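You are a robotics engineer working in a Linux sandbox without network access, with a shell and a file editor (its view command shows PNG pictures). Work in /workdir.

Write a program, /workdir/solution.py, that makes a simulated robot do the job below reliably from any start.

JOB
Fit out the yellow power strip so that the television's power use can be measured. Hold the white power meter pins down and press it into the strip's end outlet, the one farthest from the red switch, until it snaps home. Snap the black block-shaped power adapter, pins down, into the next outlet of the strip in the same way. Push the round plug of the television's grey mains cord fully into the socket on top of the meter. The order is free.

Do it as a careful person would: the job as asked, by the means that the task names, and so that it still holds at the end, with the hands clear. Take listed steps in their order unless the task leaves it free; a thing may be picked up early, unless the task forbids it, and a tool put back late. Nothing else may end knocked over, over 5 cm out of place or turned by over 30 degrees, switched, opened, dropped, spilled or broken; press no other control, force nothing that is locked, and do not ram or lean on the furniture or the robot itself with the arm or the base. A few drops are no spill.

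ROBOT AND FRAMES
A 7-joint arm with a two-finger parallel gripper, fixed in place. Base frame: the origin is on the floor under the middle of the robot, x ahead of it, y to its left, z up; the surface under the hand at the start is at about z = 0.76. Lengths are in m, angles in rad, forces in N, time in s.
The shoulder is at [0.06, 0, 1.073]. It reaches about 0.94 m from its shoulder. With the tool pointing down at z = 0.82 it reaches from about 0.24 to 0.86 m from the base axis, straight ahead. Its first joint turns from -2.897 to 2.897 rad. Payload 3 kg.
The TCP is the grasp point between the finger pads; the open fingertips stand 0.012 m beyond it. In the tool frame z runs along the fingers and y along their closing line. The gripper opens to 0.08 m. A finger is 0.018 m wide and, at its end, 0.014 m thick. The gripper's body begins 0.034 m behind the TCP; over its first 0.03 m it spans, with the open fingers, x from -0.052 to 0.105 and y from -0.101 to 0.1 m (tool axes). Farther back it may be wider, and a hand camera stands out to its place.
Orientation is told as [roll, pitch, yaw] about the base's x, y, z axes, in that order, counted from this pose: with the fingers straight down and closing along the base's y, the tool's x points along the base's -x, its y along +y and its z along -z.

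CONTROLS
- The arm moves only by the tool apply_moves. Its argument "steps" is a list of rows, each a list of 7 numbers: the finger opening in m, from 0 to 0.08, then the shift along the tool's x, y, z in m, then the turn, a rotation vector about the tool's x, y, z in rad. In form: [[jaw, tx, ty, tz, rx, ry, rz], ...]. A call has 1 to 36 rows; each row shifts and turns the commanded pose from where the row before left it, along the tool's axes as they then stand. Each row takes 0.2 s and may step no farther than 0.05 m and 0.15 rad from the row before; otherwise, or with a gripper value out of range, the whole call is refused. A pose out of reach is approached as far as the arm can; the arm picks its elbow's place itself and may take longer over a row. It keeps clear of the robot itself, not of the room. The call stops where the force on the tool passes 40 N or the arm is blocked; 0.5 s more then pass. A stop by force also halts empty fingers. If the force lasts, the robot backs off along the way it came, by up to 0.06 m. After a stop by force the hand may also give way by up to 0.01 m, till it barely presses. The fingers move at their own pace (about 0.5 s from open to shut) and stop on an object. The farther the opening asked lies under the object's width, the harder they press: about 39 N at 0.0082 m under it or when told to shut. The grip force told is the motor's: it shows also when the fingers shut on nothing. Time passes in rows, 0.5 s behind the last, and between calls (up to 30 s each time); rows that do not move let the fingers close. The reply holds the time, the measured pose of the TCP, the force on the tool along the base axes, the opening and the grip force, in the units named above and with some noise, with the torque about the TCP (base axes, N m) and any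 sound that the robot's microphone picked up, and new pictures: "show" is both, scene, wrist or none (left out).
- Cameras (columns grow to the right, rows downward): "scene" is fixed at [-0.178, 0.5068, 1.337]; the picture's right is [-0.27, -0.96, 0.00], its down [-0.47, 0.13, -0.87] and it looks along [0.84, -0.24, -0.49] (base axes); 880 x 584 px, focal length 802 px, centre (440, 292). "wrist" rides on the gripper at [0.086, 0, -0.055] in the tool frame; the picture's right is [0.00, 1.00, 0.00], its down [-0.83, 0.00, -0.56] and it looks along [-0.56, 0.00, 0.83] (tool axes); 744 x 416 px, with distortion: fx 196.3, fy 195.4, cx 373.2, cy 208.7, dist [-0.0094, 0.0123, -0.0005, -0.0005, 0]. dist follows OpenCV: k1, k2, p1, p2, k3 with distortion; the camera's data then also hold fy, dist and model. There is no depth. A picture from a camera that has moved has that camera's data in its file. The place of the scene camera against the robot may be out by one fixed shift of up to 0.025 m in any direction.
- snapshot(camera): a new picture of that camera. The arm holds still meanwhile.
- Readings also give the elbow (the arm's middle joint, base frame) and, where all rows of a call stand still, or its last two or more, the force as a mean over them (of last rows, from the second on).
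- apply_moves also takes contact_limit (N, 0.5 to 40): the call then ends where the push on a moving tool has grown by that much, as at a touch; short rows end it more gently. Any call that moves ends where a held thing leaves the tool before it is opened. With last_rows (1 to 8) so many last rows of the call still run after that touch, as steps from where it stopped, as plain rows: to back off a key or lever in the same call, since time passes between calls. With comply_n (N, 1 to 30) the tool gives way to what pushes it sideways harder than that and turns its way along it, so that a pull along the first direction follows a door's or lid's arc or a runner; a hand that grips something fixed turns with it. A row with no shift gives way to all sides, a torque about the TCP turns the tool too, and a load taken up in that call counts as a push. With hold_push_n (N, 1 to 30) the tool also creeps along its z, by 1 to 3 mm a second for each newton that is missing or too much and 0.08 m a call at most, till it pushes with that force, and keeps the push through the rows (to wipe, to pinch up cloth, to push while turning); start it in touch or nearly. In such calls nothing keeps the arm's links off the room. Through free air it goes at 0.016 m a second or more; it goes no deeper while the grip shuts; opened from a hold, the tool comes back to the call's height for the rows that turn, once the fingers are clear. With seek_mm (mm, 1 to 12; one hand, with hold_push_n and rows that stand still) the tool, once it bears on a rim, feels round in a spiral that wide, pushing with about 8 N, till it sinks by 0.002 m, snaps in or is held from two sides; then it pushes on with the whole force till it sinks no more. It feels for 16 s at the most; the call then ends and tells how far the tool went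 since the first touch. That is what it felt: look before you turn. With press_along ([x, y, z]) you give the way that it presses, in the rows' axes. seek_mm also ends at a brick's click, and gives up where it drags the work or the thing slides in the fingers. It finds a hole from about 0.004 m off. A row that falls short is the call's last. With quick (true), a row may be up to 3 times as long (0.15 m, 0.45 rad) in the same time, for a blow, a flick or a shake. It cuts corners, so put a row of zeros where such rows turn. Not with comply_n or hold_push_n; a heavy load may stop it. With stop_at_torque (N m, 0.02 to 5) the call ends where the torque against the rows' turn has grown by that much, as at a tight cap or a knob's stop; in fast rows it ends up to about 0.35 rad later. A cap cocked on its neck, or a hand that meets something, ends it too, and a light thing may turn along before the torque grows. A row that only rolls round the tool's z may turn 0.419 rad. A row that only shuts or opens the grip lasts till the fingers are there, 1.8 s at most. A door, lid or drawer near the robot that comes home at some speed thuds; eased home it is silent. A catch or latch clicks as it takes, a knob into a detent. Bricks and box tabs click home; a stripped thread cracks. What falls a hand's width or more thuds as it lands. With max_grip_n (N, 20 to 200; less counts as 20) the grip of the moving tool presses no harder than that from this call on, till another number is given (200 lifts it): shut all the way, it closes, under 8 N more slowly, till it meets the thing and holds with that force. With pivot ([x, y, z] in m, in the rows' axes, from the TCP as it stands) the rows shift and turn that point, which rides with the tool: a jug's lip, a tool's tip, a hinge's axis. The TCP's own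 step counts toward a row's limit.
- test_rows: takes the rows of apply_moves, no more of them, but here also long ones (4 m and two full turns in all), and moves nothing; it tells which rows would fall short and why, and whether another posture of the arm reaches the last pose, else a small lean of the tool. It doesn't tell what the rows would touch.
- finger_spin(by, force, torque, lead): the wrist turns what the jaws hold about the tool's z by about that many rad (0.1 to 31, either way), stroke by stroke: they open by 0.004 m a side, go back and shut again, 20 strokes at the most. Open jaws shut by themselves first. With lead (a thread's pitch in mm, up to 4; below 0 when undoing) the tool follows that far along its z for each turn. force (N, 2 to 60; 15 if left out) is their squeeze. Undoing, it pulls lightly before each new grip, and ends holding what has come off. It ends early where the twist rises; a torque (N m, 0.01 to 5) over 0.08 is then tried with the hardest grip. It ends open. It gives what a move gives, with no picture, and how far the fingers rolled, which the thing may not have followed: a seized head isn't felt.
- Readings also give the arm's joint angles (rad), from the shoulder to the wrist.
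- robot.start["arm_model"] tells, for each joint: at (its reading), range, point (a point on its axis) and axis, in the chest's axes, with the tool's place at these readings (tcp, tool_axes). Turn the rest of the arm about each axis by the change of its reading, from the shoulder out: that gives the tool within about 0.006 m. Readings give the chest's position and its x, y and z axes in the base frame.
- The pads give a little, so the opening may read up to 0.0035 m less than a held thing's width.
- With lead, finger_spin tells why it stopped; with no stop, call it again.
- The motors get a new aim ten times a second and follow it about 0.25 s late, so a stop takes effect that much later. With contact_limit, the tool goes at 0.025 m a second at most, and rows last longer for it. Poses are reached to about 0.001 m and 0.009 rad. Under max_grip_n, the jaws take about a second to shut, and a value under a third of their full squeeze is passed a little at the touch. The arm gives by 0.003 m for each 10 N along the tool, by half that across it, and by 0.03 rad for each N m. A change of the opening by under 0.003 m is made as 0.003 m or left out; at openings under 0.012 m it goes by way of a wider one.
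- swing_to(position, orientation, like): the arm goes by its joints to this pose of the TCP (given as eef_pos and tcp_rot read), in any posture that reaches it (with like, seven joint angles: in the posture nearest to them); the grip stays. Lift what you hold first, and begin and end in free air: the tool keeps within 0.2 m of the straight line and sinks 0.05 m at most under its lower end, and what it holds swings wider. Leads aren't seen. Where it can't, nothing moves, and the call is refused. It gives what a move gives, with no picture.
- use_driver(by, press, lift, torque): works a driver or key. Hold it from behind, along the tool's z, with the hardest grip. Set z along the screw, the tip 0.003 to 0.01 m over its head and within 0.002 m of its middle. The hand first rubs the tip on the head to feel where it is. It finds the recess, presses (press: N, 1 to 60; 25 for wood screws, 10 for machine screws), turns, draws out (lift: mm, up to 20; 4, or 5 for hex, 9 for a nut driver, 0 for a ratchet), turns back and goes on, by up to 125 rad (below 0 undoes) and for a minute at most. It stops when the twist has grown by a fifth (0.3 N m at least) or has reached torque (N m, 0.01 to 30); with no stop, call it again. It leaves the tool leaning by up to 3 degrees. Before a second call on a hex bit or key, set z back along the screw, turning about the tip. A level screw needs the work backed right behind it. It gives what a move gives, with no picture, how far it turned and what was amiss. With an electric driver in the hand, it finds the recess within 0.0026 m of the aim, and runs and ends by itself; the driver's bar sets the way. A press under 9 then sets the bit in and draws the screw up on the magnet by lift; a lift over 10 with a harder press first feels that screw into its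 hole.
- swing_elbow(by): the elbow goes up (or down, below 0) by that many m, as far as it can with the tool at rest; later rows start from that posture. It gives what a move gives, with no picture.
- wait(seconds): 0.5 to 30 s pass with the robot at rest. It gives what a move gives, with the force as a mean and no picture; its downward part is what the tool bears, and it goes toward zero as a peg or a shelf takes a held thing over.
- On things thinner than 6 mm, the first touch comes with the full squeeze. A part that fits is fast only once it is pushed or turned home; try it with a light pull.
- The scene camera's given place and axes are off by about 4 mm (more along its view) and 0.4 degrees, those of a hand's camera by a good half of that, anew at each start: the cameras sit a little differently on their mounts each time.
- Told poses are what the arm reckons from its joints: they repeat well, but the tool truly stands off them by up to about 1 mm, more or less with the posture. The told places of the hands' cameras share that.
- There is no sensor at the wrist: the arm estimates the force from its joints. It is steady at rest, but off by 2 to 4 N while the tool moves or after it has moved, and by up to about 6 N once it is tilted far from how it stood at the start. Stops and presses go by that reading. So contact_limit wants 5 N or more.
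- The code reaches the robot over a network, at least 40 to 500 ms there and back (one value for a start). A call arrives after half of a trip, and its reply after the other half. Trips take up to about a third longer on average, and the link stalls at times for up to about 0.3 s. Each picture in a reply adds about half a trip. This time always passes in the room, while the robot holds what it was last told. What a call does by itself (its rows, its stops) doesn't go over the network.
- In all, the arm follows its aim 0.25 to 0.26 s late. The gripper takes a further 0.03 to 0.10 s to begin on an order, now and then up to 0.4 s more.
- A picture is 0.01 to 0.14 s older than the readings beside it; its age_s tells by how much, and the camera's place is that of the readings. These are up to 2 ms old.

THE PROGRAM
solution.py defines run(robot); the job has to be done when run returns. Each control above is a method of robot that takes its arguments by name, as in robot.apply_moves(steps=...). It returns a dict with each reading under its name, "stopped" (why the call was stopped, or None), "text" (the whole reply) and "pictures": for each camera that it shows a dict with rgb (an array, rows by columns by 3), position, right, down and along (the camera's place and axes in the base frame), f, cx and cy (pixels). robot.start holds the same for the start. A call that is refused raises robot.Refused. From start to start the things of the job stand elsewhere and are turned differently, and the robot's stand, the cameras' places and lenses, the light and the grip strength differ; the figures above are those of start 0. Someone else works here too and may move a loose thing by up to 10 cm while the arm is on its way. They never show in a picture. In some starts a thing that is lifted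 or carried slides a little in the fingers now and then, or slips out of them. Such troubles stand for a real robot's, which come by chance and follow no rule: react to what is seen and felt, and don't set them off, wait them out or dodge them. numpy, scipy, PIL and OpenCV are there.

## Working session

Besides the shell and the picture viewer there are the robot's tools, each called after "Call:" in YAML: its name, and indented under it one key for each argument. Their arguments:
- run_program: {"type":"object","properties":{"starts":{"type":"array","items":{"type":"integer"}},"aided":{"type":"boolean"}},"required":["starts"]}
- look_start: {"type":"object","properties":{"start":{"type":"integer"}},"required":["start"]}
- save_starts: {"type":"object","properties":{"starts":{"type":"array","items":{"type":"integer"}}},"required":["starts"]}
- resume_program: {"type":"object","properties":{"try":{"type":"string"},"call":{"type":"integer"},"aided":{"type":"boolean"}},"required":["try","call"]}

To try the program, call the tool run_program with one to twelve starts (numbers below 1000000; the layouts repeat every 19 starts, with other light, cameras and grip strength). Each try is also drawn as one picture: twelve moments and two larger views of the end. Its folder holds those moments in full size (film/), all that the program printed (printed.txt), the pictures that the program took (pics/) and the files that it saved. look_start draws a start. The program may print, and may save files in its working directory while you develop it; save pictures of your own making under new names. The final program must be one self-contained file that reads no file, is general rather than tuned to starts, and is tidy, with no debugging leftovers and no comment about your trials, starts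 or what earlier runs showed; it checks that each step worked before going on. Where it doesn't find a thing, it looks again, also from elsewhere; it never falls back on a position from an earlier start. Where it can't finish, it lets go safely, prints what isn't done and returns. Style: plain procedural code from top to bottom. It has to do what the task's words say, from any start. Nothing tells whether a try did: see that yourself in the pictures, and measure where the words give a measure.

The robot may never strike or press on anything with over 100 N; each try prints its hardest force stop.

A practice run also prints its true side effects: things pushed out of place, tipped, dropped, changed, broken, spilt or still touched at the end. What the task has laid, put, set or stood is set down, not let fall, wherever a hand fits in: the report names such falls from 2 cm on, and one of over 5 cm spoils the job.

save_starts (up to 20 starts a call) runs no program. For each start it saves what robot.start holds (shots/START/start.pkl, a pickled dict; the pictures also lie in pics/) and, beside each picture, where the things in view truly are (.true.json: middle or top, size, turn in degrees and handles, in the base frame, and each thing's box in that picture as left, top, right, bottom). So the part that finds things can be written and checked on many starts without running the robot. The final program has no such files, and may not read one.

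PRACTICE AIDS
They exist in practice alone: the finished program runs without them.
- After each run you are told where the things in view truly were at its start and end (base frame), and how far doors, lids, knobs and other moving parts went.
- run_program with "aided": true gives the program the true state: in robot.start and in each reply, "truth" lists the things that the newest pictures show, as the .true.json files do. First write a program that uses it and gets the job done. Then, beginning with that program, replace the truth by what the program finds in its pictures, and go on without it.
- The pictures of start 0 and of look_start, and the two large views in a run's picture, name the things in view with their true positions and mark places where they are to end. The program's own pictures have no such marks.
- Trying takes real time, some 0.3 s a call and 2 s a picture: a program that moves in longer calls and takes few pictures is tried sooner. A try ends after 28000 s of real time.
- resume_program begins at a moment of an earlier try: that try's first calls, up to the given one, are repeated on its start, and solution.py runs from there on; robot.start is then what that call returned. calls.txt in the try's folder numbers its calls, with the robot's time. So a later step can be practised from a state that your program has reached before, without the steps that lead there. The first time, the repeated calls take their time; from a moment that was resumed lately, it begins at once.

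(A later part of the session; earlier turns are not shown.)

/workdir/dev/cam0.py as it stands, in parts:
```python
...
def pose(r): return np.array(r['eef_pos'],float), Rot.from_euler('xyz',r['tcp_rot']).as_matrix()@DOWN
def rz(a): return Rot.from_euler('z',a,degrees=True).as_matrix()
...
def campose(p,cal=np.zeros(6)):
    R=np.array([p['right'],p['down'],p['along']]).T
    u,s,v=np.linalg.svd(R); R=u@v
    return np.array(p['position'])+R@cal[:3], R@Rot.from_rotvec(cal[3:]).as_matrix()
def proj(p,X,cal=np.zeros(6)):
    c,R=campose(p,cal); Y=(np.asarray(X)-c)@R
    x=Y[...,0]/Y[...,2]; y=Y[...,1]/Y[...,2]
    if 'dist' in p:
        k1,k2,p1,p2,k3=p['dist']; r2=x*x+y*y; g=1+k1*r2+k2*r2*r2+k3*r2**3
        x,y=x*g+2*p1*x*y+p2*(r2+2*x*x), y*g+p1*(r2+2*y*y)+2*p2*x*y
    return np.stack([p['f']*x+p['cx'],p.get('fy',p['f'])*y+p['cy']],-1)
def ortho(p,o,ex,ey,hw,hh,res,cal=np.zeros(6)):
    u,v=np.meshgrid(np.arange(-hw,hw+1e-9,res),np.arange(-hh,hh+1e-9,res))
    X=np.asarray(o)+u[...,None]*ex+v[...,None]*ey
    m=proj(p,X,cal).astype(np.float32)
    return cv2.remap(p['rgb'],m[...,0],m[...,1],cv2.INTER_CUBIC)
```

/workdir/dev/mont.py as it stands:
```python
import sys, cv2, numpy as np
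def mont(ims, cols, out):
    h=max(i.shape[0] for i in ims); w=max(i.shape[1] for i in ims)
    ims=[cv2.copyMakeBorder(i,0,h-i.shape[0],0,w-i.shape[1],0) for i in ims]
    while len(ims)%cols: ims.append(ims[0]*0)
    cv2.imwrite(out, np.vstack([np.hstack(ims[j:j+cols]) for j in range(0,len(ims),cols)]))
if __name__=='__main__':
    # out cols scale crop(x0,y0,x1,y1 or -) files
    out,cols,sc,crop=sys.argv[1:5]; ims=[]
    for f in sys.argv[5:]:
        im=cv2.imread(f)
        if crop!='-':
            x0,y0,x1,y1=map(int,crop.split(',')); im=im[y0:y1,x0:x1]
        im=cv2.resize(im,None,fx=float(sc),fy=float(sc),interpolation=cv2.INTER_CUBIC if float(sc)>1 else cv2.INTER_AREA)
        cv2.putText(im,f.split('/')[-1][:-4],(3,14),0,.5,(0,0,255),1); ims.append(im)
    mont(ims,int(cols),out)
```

Call:
resume_program:
  try: "007_start2"
  call: 16
  aided: true

```text
start 2: the program ran to its end; ended at 48 s after 13 calls; force stops 0; side effects: tv plug is still touched; picture: runs/011_start2/film.png
truly, at the start (base frame, m): second board outlet middle [0.564, 0.57, 0.794], turned -33.0 degrees; right board outlet middle [0.671, 0.5, 0.794], turned -33.0 degrees; television plug middle [0.629, 0.297, 0.793], turned -51.0 degrees; meter outlet middle [0.498, 0.336, 0.82], turned -52.0 degrees; meter reset key middle [0.487, 0.381, 0.81], slid to -0.0 (shut 0.0, open 0.001); meter mode key middle [0.473, 0.4, 0.804], slid to -0.0 (shut 0.0, open 0.001); power meter middle [0.48, 0.359, 0.782], turned -52.0 degrees; power adapter middle [0.45, 0.506, 0.791], turned -45.0 degrees; power board switch middle [0.418, 0.664, 0.796], turned to 12.0 degrees (shut -12.0, open 12.0); power board middle [0.549, 0.579, 0.777], turned -33.0 degrees
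truly, at the end (base frame, m): second board outlet middle [0.564, 0.57, 0.794], turned -33.0 degrees; right board outlet middle [0.671, 0.5, 0.794], turned -33.0 degrees; television plug middle [0.599, 0.278, 0.818], turned -58.0 degrees; meter outlet middle [0.498, 0.336, 0.82], turned -52.0 degrees; power meter middle [0.48, 0.359, 0.782], turned -52.0 degrees; meter reset key middle [0.487, 0.381, 0.81], slid to -0.0 (shut 0.0, open 0.001); meter mode key middle [0.473, 0.4, 0.804], slid to -0.0 (shut 0.0, open 0.001); power adapter middle [0.45, 0.506, 0.791], turned -45.0 degrees; power board middle [0.549, 0.579, 0.777], turned -33.0 degrees; phono plug middle [0.92, 0.312, 0.765], turned 164.0 degrees; light pen middle [0.899, 0.128, 0.767], turned -45.0 degrees; gamepad plug middle [0.826, 0.521, 0.791], turned -91.0 degrees; console reset button middle [0.932, 0.402, 0.831], slid to -0.0 (shut 0.0, open 0.003); television mains cord middle [0.946, 0.185, 0.783]; console power switch middle [0.933, 0.434, 0.832], slid to 0.012 (shut 0.0, open 0.012); gamepad cord middle [0.843, 0.595, 0.767]
truly, parts that move: meter reset key slides from 0 (shut) to 1 (open) mm: -0 at the start, -0 to -0 on the way, -0 at the end; meter mode key slides from 0 (shut) to 1 (open) mm: -0 at the start, -0 to -0 on the way, -0 at the end; power board switch turns from -12 (shut) to 12 (open) degrees: 12 at the start, 12 to 12 on the way, 12 at the end; console reset button slides from 0 (shut) to 3 (open) mm: -0 at the start, -0 to -0 on the way, -0 at the end; console power switch slides from 0 (shut) to 12 (open) mm: 12 at the start, 12 to 12 on the way, 12 at the end
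T [0.07, 0.07, -0.16] op 0.0106 31.8 stop None
     err mm [ 0.7 -0.3 -0.1] deg 0.36 q [0.175, 0.564, 0.288, 2.005, -0.276, 0.607, -1.269]
touch t 32.2 p [0.6008, 0.2703, 0.8183] rot [ -0.2   0.2 109.9] F [-0.7, -0.9, 2.6] T [0.04, 0.05, -0.17] op 0.0106 31.5 stop stopped in row 5: the force on the tool changed by as much as was asked; the commanded pose now lies on the row's line, as far along as the tool got
press t 33.5 p [0.6009, 0.2703, 0.8182] rot [ -0.3   0.1 109.9] F [-1.8, -1.3, 10.2] T [0.03, 0.2, -0.18] op 0.0106 31.8 stop None
tilt15 t 35.3 p [0.6032, 0.2669, 0.8183] rot [ -0.6 -14.4 109.5] F [-0.2, -5.8, 12.8] T [-0.24, -0.09, 0.01] op 0.0109 32.1 stop None
   plug [0.602, 0.27, 0.793] -72.0 5 [0.759, 0.828]
tilt30 t 37.1 p [0.603, 0.2665, 0.8167] rot [ -0.4 -29.7 109.6] F [3.3, -1.6, 7.9] T [-0.09, -0.1, 0.14] op 0.0109 32.2 stop None
   plug [0.6, 0.276, 0.794] -72.0 20 [0.756, 0.831]
tilt42 t 38.5 p [0.6016, 0.2675, 0.8126] rot [ -0.2 -41.8 109.6] F [1.1, -3.0, 4.1] T [0.11, -0.13, 0.25] op 0.0109 32.1 stop None
   plug [0.597, 0.281, 0.792] -72.0 33 [0.754, 0.83]
lift t 39.7 p [0.6007, 0.2681, 0.8509] rot [  0.  -41.8 109.5] F [1.4, 0.1, -1.0] T [0.13, -0.02, 0.32] op 0.0106 31.9 stop None
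     err mm [-0.9  0.6 -1.7] deg 0.13 q [-0.501, 0.784, 0.866, 2.0, 0.25, 0.682, -1.892]
   plug [0.596, 0.282, 0.83] -72.0 33 [0.792, 0.868]
down t 40.6 p [0.6024, 0.2674, 0.8169] rot [ -0.1 -41.8 109.5] F [0.9, -1.6, 1.7] T [-0.13, -0.28, 0.22] op 0.0106 31.4 stop None
     err mm [ 0.8 -0.1  0.3] deg 0.09 q [-0.468, 0.853, 0.824, 1.977, 0.223, 0.641, -1.913]
touch t 42.0 p [0.6021, 0.2678, 0.8126] rot [ -0.1 -41.7 109.5] F [1.1, -2.4, 2.1] T [-0.13, 0.11, 0.2] op 0.0106 31.9 stop stopped in row 4: the force on the tool changed by as much as was asked; the commanded pose now lies on the row's line, as far along as the tool got
tilt20 t 44.1 p [0.6036, 0.2654, 0.811] rot [ -0.3 -20.  109.6] F [0.6, -4.3, 9.8] T [0.07, 0.05, -0.07] op 0.0109 32.1 stop None
   plug [0.599, 0.278, 0.79] -67.0 42 [0.752, 0.827]
tilt0 t 46.3 p [0.6041, 0.267, 0.8068] rot [ -0.5  -0.3 109.8] F [1.3, -5.8, 11.8] T [0.56, 0.41, -0.06] op 0.0109 32.2 stop None
   plug [0.6, 0.277, 0.785] -60.0 53 [0.749, 0.822]
lift t 47.6 p [0.6022, 0.2675, 0.8414] rot [ -0.3   0.3 109.8] F [1.1, -1.5, -2.7] T [0.15, 0.31, -0.17] op 0.0106 31.5 stop None
     err mm [-1.9  0.5 -5.4] deg 0.67 q [0.162, 0.524, 0.3, 2.009, -0.26, 0.641, -1.283]
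   plug [0.599, 0.278, 0.818] -58.0 49 [0.78, 0.855]
```

```bash
cd /workdir; D=$(ls -d runs/* | tail -1); grep -v "err mm" $D/printed.txt| cut -c1-180 | head -14; P=$D/pics;  python3 dev/mont.py v/a.jpg 4 1.6 240,130,510,400 $(ls $P/*_wrist.png | tail -8)
```

```text
via t 29.8 p [0.5998, 0.2703, 0.8483] rot [  0.2   0.  110.3] F [1.5, -1.0, -0.1] T [0.15, 0.27, -0.13] op 0.0106 31.8 stop None
low t 30.6 p [0.6007, 0.2697, 0.8219] rot [ -0.2   0.2 109.8] F [0.0, 0.1, 0.7] T [0.07, 0.07, -0.16] op 0.0106 31.8 stop None
touch t 32.2 p [0.6008, 0.2703, 0.8183] rot [ -0.2   0.2 109.9] F [-0.7, -0.9, 2.6] T [0.04, 0.05, -0.17] op 0.0106 31.5 stop stopped in row 5: the force on the tool changed by as 
press t 33.5 p [0.6009, 0.2703, 0.8182] rot [ -0.3   0.1 109.9] F [-1.8, -1.3, 10.2] T [0.03, 0.2, -0.18] op 0.0106 31.8 stop None
tilt15 t 35.3 p [0.6032, 0.2669, 0.8183] rot [ -0.6 -14.4 109.5] F [-0.2, -5.8, 12.8] T [-0.24, -0.09, 0.01] op 0.0109 32.1 stop None
   plug [0.602, 0.27, 0.793] -72.0 5 [0.759, 0.828]
tilt30 t 37.1 p [0.603, 0.2665, 0.8167] rot [ -0.4 -29.7 109.6] F [3.3, -1.6, 7.9] T [-0.09, -0.1, 0.14] op 0.0109 32.2 stop None
   plug [0.6, 0.276, 0.794] -72.0 20 [0.756, 0.831]
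tilt42 t 38.5 p [0.6016, 0.2675, 0.8126] rot [ -0.2 -41.8 109.6] F [1.1, -3.0, 4.1] T [0.11, -0.13, 0.25] op 0.0109 32.1 stop None
   plug [0.597, 0.281, 0.792] -72.0 33 [0.754, 0.83]
lift t 39.7 p [0.6007, 0.2681, 0.8509] rot [  0.  -41.8 109.5] F [1.4, 0.1, -1.0] T [0.13, -0.02, 0.32] op 0.0106 31.9 stop None
   plug [0.596, 0.282, 0.83] -72.0 33 [0.792, 0.868]
down t 40.6 p [0.6024, 0.2674, 0.8169] rot [ -0.1 -41.8 109.5] F [0.9, -1.6, 1.7] T [-0.13, -0.28, 0.22] op 0.0106 31.4 stop None
touch t 42.0 p [0.6021, 0.2678, 0.8126] rot [ -0.1 -41.7 109.5] F [1.1, -2.4, 2.1] T [-0.13, 0.11, 0.2] op 0.0106 31.9 stop stopped in row 4: the force on the tool changed by as mu
```

View /workdir/v/a.jpg

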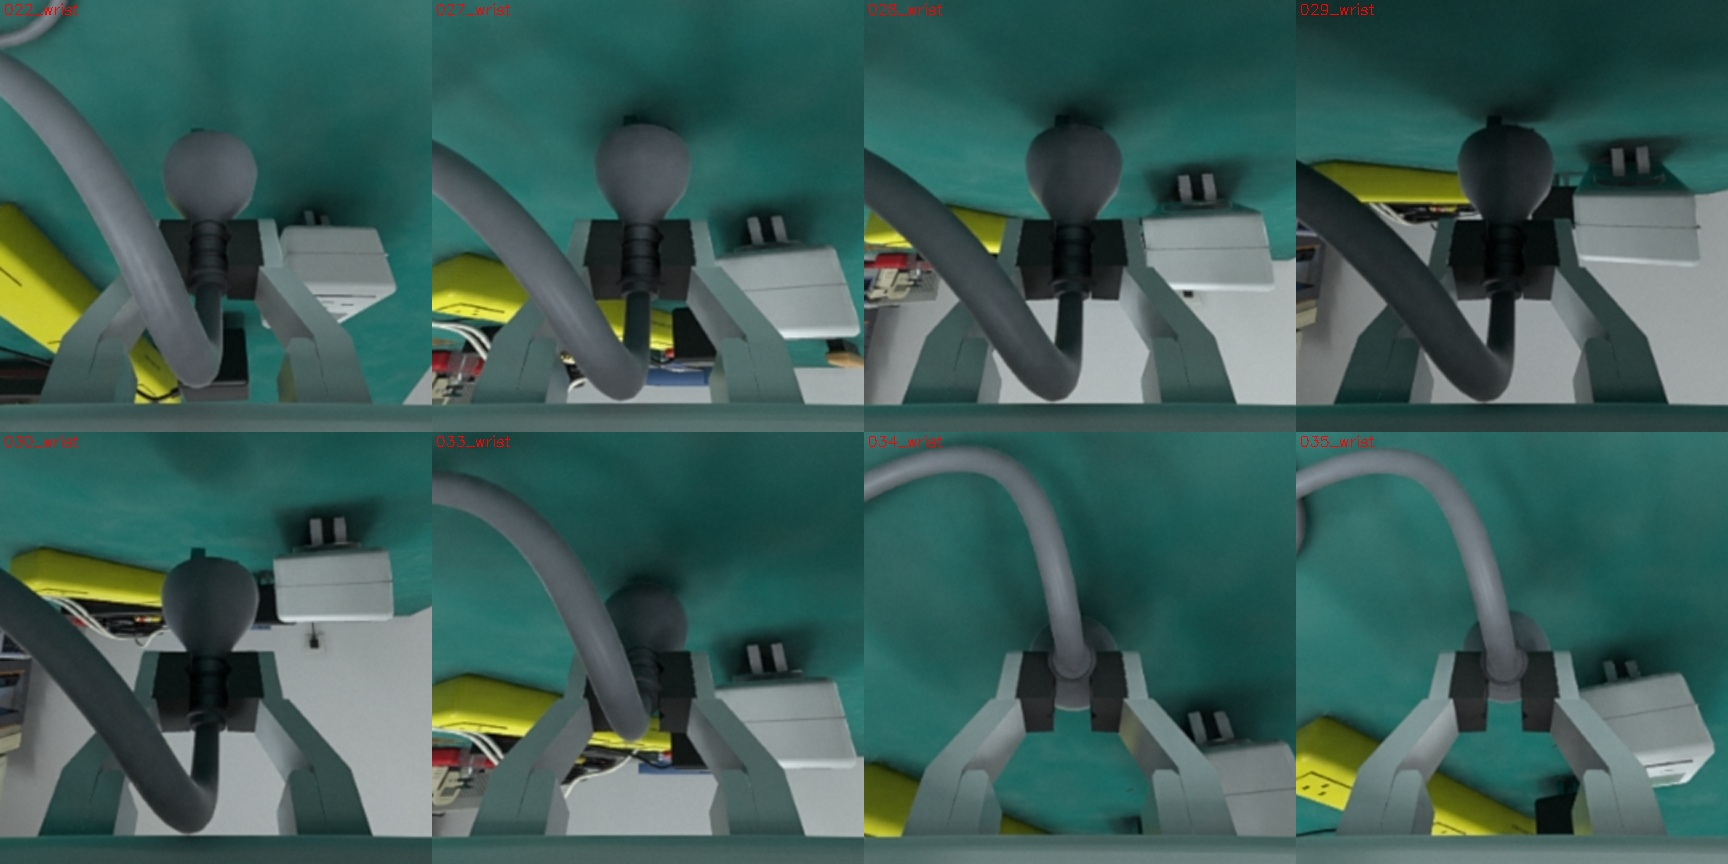

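```bash
cd /workdir
cd dev; cat > t3.py <<'EOF'
from cam0 import *
SL=np.array([[-7,6,0],[7,6,0],[0,-8,0]])*1e-3
def slots(p,o,M,cal,reach=0.012):
    res=0.00025; H=0.016+reach
    im=ortho(p,o,M[:,0],M[:,1],H,H,res,cal).astype(np.float32); g=im[...,:2].mean(2)
    n=int(0.016/res); u,v=np.meshgrid(np.arange(-n,n+1)*res,np.arange(-n,n+1)*res)
    T=np.ones_like(u,dtype=np.float32)
    for s in SL: T[(abs(u-s[0])<0.0015)&(abs(v-s[1])<0.0039)]=0
    T=cv2.GaussianBlur(T,(0,0),2)
    sc=cv2.matchTemplate(g,T,cv2.TM_CCOEFF_NORMED); _,mx,_,(i,j)=cv2.minMaxLoc(sc)
    patch=g[j:j+2*n+1,i:i+2*n+1]; off=np.array([i+n,j+n])*res-H
    out=[]
    for s in SL:
        c=s[:2].copy()
        for _ in range(3):
            w=(abs(u-c[0])<0.0035)&(abs(v-c[1])<0.006)
            hi=np.percentile(patch[w],80); lo=patch[w].min()
            d=np.clip((hi-patch)/(hi-lo),0.15,0.65)-0.15; d*=w
            c=np.array([(d*u).sum(),(d*v).sum()])/d.sum()
        out.append(o+M[:,:2]@(c+off))
    return mx,proj(p,np.array(out),cal)
if __name__=='__main__':
  L=pickle.load(open('../runs/002_start0/log.pkl','rb'))
  M=rz(-33); O=[np.array([0.5995,0.5,0.795])-M[:,0]*d for d in (0,0.128,0.19,0.25)]
  obs=[]
  for tag,r in L:
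    if 'wrist' in r.get('pictures',{}) and tag not in('shut','30','80'):
        p=r['pictures']['wrist']
        for k,o in enumerate(O):
            px=proj(p,o); c,R=campose(p)
            if not(20<px[0]<720 and 20<px[1]<380) or (o-c)@R[:,2]<0.03 or (o-c)@R[:,2]>0.33: continue
            s,x=slots(p,o,M,np.zeros(6))
            print(tag,k,round(s,2),px)
            if s>0.8: obs.append((tag,r,k,x))
  C0=np.array([[0,1,0],[-0.827,0,-0.562],[-0.562,0,0.827]]).T; C0=Rot.from_matrix(C0).as_matrix()
  for mode in ('told','eef'):
    def res(z):
        out=[]
        for tag,r,k,x in obs:
            p=dict(r['pictures']['wrist'])
            if mode=='eef':
                P,R=pose(r); p['position']=P+R@[0.0857,0,-0.0546]; p['right'],p['down'],p['along']=(R@C0).T
            Ms=rz(z[9]); S=np.array([[-z[13],z[14],0],[z[13],z[14],0],[0,z[14]-z[15],0]])
            X=z[6:9]+(S-np.array([[0,z[10],z[11],z[12]][k],0,0]))@Ms.T
            out.append((proj(p,X,z[:6])-x).ravel())
        return np.r_[np.concatenate(out),(z[14]-0.006)*1e4]
    z=least_squares(res,np.r_[np.zeros(6),O[0],-33,0.128,0.19,0.25,0.007,0.006,0.014],x_scale=0.01,loss='soft_l1',f_scale=0.3).x
    print(mode,'t',z[:3]*1000,'r',np.degrees(z[3:6]),z[6:10],z[10:]*1000,'rms',res(z).std())
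    print([(o[0],o[2],round(float(abs(e).max()),2)) for o,e in zip(obs,res(z)[:-1].reshape(-1,6))])
EOF
python3 t3.py
```

```text
over 0 0.95 [473.1879 210.8769]
over 1 0.98 [505.9449 117.5202]
over 2 0.49 [532.4919  44.4704]
adapter 0 0.23 [514.0505 305.1553]
adapter 1 0.94 [547.3622 209.5422]
adapter 2 0.49 [581.286  116.3117]
o2 0 0.94 [372.386  280.6991]
o2 1 0.89 [372.2542 158.1966]
o2 2 0.25 [372.0307  28.719 ]
o1h 0 0.93 [372.2428 158.0298]
o1 0 0.76 [371.5831 216.2435]
o1b 0 0.92 [374.0452 190.0507]
o1b 1 0.9 [645.5659 188.576 ]
plug 0 0.19 [458.4895 274.8763]
plug 1 0.96 [570.8085 275.5499]
plug 2 0.29 [628.8208 276.7259]
plug 3 0.6 [691.4608 278.9513]
plug 0 0.96 [619.9522  70.1083]
end 1 0.97 [523.3178 180.7173]
end 2 0.42 [566.8543 144.6099]
end 3 0.98 [623.6051  98.8777]
told t [-1.5704  2.7276  0.3585] r [ 0.0273  0.2436 -0.0094] [  0.6011   0.4992   0.8013 -32.9419] [128.1824 115.0296 251.4418   7.015    6.      14.0244] rms 0.10397462836887629
[('over', 0, 0.17), ('over', 1, 0.18), ('adapter', 1, 0.25), ('o2', 0, 0.26), ('o2', 1, 0.17), ('o1h', 0, 0.16), ('o1b', 0, 0.12), ('o1b', 1, 0.18), ('plug', 1, 0.13), ('plug', 0, 0.08), ('end', 1, 0.23), ('end', 3, 0.14)]
eef t [ -1.2705 -25.0384  41.623 ] r [0.0455 0.2117 0.022 ] [  0.6003   0.4995   0.7517 -32.9638] [128.133   -1.8105 250.9485   7.0193   6.      14.0218] rms 0.21218443396182346
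[('over', 0, 0.14), ('over', 1, 0.14), ('adapter', 1, 0.11), ('o2', 0, 0.28), ('o2', 1, 0.42), ('o1h', 0, 0.47), ('o1b', 0, 0.2), ('o1b', 1, 0.14), ('plug', 1, 0.66), ('plug', 0, 0.24), ('end', 1, 0.34), ('end', 3, 0.24)]
```

```bash
cd /workdir; ls dev runs shots; cat dev/base0.py; cat dev/cam0.py
```

```text
dev:
base0.py
cam0.py
e1.py
e2.py
e3.py
e4.py
e5.py
e6.py
e7.py
e8.py
kin0.py
mont.py
t1.py
t2.py
t3.py

runs:
002_start0
003_start0
004_start0
005_start0
007_start2
008_start2
009_start2
010_start2
011_start2

shots:
0
1
10
1001
11
12
13
14
15
16
17
18
19
2
20
21
3
4
40
5
6
7
8
9
import numpy as np, cv2, pickle, time
from scipy.spatial.transform import Rotation as Rot
np.set_printoptions(precision=4, suppress=True, linewidth=160)
DOWN = np.diag([-1.0, 1.0, -1.0])
CAM = np.array([0.086,0,-0.055])
LOG=[]
def rz(a): return Rot.from_euler('z',a,degrees=True).as_matrix()
def ry(a): return Rot.from_euler('y',a,degrees=True).as_matrix()
def rx(a): return Rot.from_euler('x',a,degrees=True).as_matrix()
def pose(r): return np.array(r['eef_pos'],float), Rot.from_euler('xyz',r['tcp_rot']).as_matrix()@DOWN
def tool(yaw,pitch=0): return rz(yaw)@ry(pitch)@DOWN
class S: pass
def rows_to(p0,R0,p1,R1,jaw,step=0.045,turn=0.14):
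    w=Rot.from_matrix(R0.T@R1).as_rotvec()
    n=int(max(1,np.ceil(np.linalg.norm(p1-p0)/step),np.ceil(np.linalg.norm(w)/turn)))
    rows=[];R=R0
    for i in range(n):
        rows.append([float(jaw)]+[float(v) for v in R.T@(p1-p0)/n]+[float(v) for v in w/n]); R=R@Rot.from_rotvec(w/n).as_matrix()
    return rows
def note(r,tag):
    S.r=r; LOG.append((tag,r))
    print(tag,'t',r['time_s'],'p',r['eef_pos'],'rot',np.round(np.degrees(r['tcp_rot']),1),'F',r['force'],'T',r['torque'],'op',r['opening'],r['grasp_force'],'stop',r['stopped'])
    return r
def go(p,R=None,jaw=None,tag='',step=0.045,turn=0.14,still=0,**kw):
    p0,R0=pose(S.r)
    if R is None: R=R0
    if jaw is not None: S.jaw=jaw
    rows=rows_to(p0,R0,np.array(p,float),R,S.jaw,step,turn)+[[S.jaw,0,0,0,0,0,0]]*still
    while len(rows)>36:
        S.robot.apply_moves(steps=rows[:36]); rows=rows[36:]
    r=S.robot.apply_moves(steps=rows,**kw)
    note(r,tag); p1,R1=pose(r)
    e=np.linalg.norm(p1-p); a=np.degrees(np.linalg.norm(Rot.from_matrix(R1.T@R).as_rotvec()))
    print('     err mm',(p1-p)*1000,'deg %.2f'%a, 'q',r['joint angles'])
    return r
def still(n,jaw=None,tag='',**kw):
    if jaw is not None: S.jaw=jaw
    return note(S.robot.apply_moves(steps=[[S.jaw,0,0,0,0,0,0]]*n,**kw),tag)
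def init(robot,jaw=0.08):
    S.robot=robot; S.r=robot.start; S.jaw=jaw; LOG.append(('start',robot.start))
def truth(name,r=None):
    for tag,r in LOG[::-1]:
        t=r.get('truth')
        if t:
            if isinstance(t,dict): t=t.get('things',t)
            for x in t:
                if x['name']==name: return x
def save(): pickle.dump(LOG,open('log.pkl','wb'))
def look_at(target,yaw,pitch,dist,off=0,**kw):
    R=tool(yaw,pitch); d=R@ry(off)@np.array([-0.56,0,0.83]); d/=np.linalg.norm(d)
    p=np.array(target)-d*dist-R@CAM
    return go(p,R,**kw)
import numpy as np, cv2, pickle
from scipy.spatial.transform import Rotation as Rot
from scipy.optimize import least_squares
np.set_printoptions(precision=4, suppress=True, linewidth=160)
DOWN = np.diag([-1.0, 1.0, -1.0])
def pose(r): return np.array(r['eef_pos'],float), Rot.from_euler('xyz',r['tcp_rot']).as_matrix()@DOWN
def rz(a): return Rot.from_euler('z',a,degrees=True).as_matrix()
def ry(a): return Rot.from_euler('y',a,degrees=True).as_matrix()
def rx(a): return Rot.from_euler('x',a,degrees=True).as_matrix()
def campose(p,cal=np.zeros(6)):
    R=np.array([p['right'],p['down'],p['along']]).T
    u,s,v=np.linalg.svd(R); R=u@v
    return np.array(p['position'])+R@cal[:3], R@Rot.from_rotvec(cal[3:]).as_matrix()
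def proj(p,X,cal=np.zeros(6)):
    c,R=campose(p,cal); Y=(np.asarray(X)-c)@R
    x=Y[...,0]/Y[...,2]; y=Y[...,1]/Y[...,2]
    if 'dist' in p:
        k1,k2,p1,p2,k3=p['dist']; r2=x*x+y*y; g=1+k1*r2+k2*r2*r2+k3*r2**3
        x,y=x*g+2*p1*x*y+p2*(r2+2*x*x), y*g+p1*(r2+2*y*y)+2*p2*x*y
    return np.stack([p['f']*x+p['cx'],p.get('fy',p['f'])*y+p['cy']],-1)
def ortho(p,o,ex,ey,hw,hh,res,cal=np.zeros(6)):
    u,v=np.meshgrid(np.arange(-hw,hw+1e-9,res),np.arange(-hh,hh+1e-9,res))
    X=np.asarray(o)+u[...,None]*ex+v[...,None]*ey
    m=proj(p,X,cal).astype(np.float32)
    return cv2.remap(p['rgb'],m[...,0],m[...,1],cv2.INTER_CUBIC)
```

```bash
cd /workdir; cat dev/kin0.py; cat dev/t3.py; cat dev/e8.py; cat dev/mont.py
```

```text
from cam0 import *
s=pickle.load(open('../shots/0/start.pkl','rb')); A=s['arm_model']
AT=np.array(A['at']); RG=np.array(A['range']); PT=np.array(A['point']); AX=np.array(A['axis']); AX/=np.linalg.norm(AX,axis=1)[:,None]
TCP=np.array(A['tcp']); TA=np.array(A['tool_axes']).T; CH=np.array([0,0,1.0731])
def rod(a,t):
    K=np.array([[0,-a[2],a[1]],[a[2],0,-a[0]],[-a[1],a[0],0]]); return np.eye(3)+np.sin(t)*K+(1-np.cos(t))*K@K
def fk(q):
    R=np.eye(3); t=np.zeros(3); ax=[];pt=[]
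    for i in range(7):
        ax.append(R@AX[i]); pt.append(R@PT[i]+t)
        Ri=rod(AX[i],q[i]-AT[i]); t=t+R@(PT[i]-Ri@PT[i]); R=R@Ri
    p=R@TCP+t; ax=np.array(ax); pt=np.array(pt)
    return p+CH,R@TA,np.vstack([np.cross(ax,p-pt).T,ax.T])
def ik(p,R,q0,it=60,m=0.03):
    q=np.array(q0,float)
    for _ in range(it):
        P,Q,J=fk(q); e=np.r_[p-P,0.3*Rot.from_matrix(R@Q.T).as_rotvec()]; J[3:]*=0.3
        if np.linalg.norm(e)<3e-4: return q
        dq=J.T@np.linalg.solve(J@J.T+4e-4*np.eye(6),e)
        bad=((q+dq<RG[:,0]+m)|(q+dq>RG[:,1]-m))
        if bad.any():
            J[:,bad]=0; dq=J.T@np.linalg.solve(J@J.T+4e-4*np.eye(6),e)
        q=np.clip(q+dq*min(1,0.5/abs(dq).max()),RG[:,0]+m,RG[:,1]-m)
if __name__=='__main__':
  for sock in ([0.602,0.498],[0.673,0.498],[0.638,0.534],[0.602,0.569],[0.567,0.463]):
    print(sock, 'radial az',np.degrees(np.arctan2(sock[1],sock[0]-0.06)).round())
    for th in (-45,-30,0,10,20,30,45):
        row=''
        for yaw in range(-180,180,10):
            R=rz(yaw)@ry(-th)@DOWN   # th>0: camera down
            ok=False
            for q7 in (-3,-0.8,1.5):
                if all(ik(np.array([*sock,z]),R,[0.7,0.8,0,1.4,0,0.9,q7]) is not None for z in (0.88,0.91)): ok=True;break
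            row+='#' if ok else '.'
        print('%4d'%th,row)
from cam0 import *
SL=np.array([[-7,6,0],[7,6,0],[0,-8,0]])*1e-3
def slots(p,o,M,cal,reach=0.012):
    res=0.00025; H=0.016+reach
    im=ortho(p,o,M[:,0],M[:,1],H,H,res,cal).astype(np.float32); g=im[...,:2].mean(2)
    n=int(0.016/res); u,v=np.meshgrid(np.arange(-n,n+1)*res,np.arange(-n,n+1)*res)
    T=np.ones_like(u,dtype=np.float32)
    for s in SL: T[(abs(u-s[0])<0.0015)&(abs(v-s[1])<0.0039)]=0
    T=cv2.GaussianBlur(T,(0,0),2)
    sc=cv2.matchTemplate(g,T,cv2.TM_CCOEFF_NORMED); _,mx,_,(i,j)=cv2.minMaxLoc(sc)
    patch=g[j:j+2*n+1,i:i+2*n+1]; off=np.array([i+n,j+n])*res-H
    out=[]
    for s in SL:
        c=s[:2].copy()
        for _ in range(3):
            w=(abs(u-c[0])<0.0035)&(abs(v-c[1])<0.006)
            hi=np.percentile(patch[w],80); lo=patch[w].min()
            d=np.clip((hi-patch)/(hi-lo),0.15,0.65)-0.15; d*=w
            c=np.array([(d*u).sum(),(d*v).sum()])/d.sum()
        out.append(o+M[:,:2]@(c+off))
    return mx,proj(p,np.array(out),cal)
if __name__=='__main__':
  L=pickle.load(open('../runs/002_start0/log.pkl','rb'))
  M=rz(-33); O=[np.array([0.5995,0.5,0.795])-M[:,0]*d for d in (0,0.128,0.19,0.25)]
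  obs=[]
  for tag,r in L:
    if 'wrist' in r.get('pictures',{}) and tag not in('shut','30','80'):
        p=r['pictures']['wrist']
        for k,o in enumerate(O):
            px=proj(p,o); c,R=campose(p)
            if not(20<px[0]<720 and 20<px[1]<380) or (o-c)@R[:,2]<0.03 or (o-c)@R[:,2]>0.33: continue
            s,x=slots(p,o,M,np.zeros(6))
            print(tag,k,round(s,2),px)
            if s>0.8: obs.append((tag,r,k,x))
  C0=np.array([[0,1,0],[-0.827,0,-0.562],[-0.562,0,0.827]]).T; C0=Rot.from_matrix(C0).as_matrix()
  for mode in ('told','eef'):
    def res(z):
        out=[]
        for tag,r,k,x in obs:
            p=dict(r['pictures']['wrist'])
            if mode=='eef':
                P,R=pose(r); p['position']=P+R@[0.0857,0,-0.0546]; p['right'],p['down'],p['along']=(R@C0).T
            Ms=rz(z[9]); S=np.array([[-z[13],z[14],0],[z[13],z[14],0],[0,z[14]-z[15],0]])
            X=z[6:9]+(S-np.array([[0,z[10],z[11],z[12]][k],0,0]))@Ms.T
            out.append((proj(p,X,z[:6])-x).ravel())
        return np.r_[np.concatenate(out),(z[14]-0.006)*1e4]
    z=least_squares(res,np.r_[np.zeros(6),O[0],-33,0.128,0.19,0.25,0.007,0.006,0.014],x_scale=0.01,loss='soft_l1',f_scale=0.3).x
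    print(mode,'t',z[:3]*1000,'r',np.degrees(z[3:6]),z[6:10],z[10:]*1000,'rms',res(z).std())
    print([(o[0],o[2],round(float(abs(e).max()),2)) for o,e in zip(obs,res(z)[:-1].reshape(-1,6))])
def tp():
    t=truth('television plug'); print('   plug',t['centre'],t['yaw'],t['tilt'],t['foot_top_z'])
def run(robot):
    init(robot,0.0)
    c=np.array([0.60,0.27,0.818]); Y=110
    go(c+[0,0,0.03],tool(Y),tag='via')
    go(c+[0,0,0.004],tool(Y),tag='low')
    note(robot.apply_moves(steps=[[0,0,0,0.002,0,0,0]]*6,contact_limit=6),'touch')
    note(robot.apply_moves(steps=[[0,0,0,0,0,0,0]]*4,hold_push_n=12),'press')
    def tilt(a0,a1):
        p,R=pose(S.r)
        n=int(abs(a1-a0)/2.5)
        w=R.T@(rz(Y)[:,1]*np.radians(-(a1-a0))/n)
        r=robot.apply_moves(steps=[[0,0,0,0,*map(float,w)]]*n,hold_push_n=12,press_along=[float(v) for v in R.T@[0,0,-1]],pivot=[0,0,0.003],show='both')
        note(r,'tilt%d'%a1); tp()
    tilt(0,15); tilt(15,30); tilt(30,42)
    p,R=pose(S.r)
    go(p+[0,0,0.04],R,tag='lift',show='both',still=2); tp()
    go(p+[0,0,0.004],R,tag='down')
    p,R=pose(S.r)
    note(robot.apply_moves(steps=[[0,*map(float,R.T@[0,0,-0.002]),0,0,0]]*8,contact_limit=6),'touch')
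    tilt(42,20); tilt(20,0)
    p,R=pose(S.r)
    go(p+[0,0,0.04],R,tag='lift',show='both',still=2); tp()
    save()
import sys, cv2, numpy as np
def mont(ims, cols, out):
    h=max(i.shape[0] for i in ims); w=max(i.shape[1] for i in ims)
    ims=[cv2.copyMakeBorder(i,0,h-i.shape[0],0,w-i.shape[1],0) for i in ims]
    while len(ims)%cols: ims.append(ims[0]*0)
    cv2.imwrite(out, np.vstack([np.hstack(ims[j:j+cols]) for j in range(0,len(ims),cols)]))
if __name__=='__main__':
    # out cols scale crop(x0,y0,x1,y1 or -) files
    out,cols,sc,crop=sys.argv[1:5]; ims=[]
    for f in sys.argv[5:]:
        im=cv2.imread(f)
        if crop!='-':
            x0,y0,x1,y1=map(int,crop.split(',')); im=im[y0:y1,x0:x1]
        im=cv2.resize(im,None,fx=float(sc),fy=float(sc),interpolation=cv2.INTER_CUBIC if float(sc)>1 else cv2.INTER_AREA)
        cv2.putText(im,f.split('/')[-1][:-4],(3,14),0,.5,(0,0,255),1); ims.append(im)
    mont(ims,int(cols),out)
```

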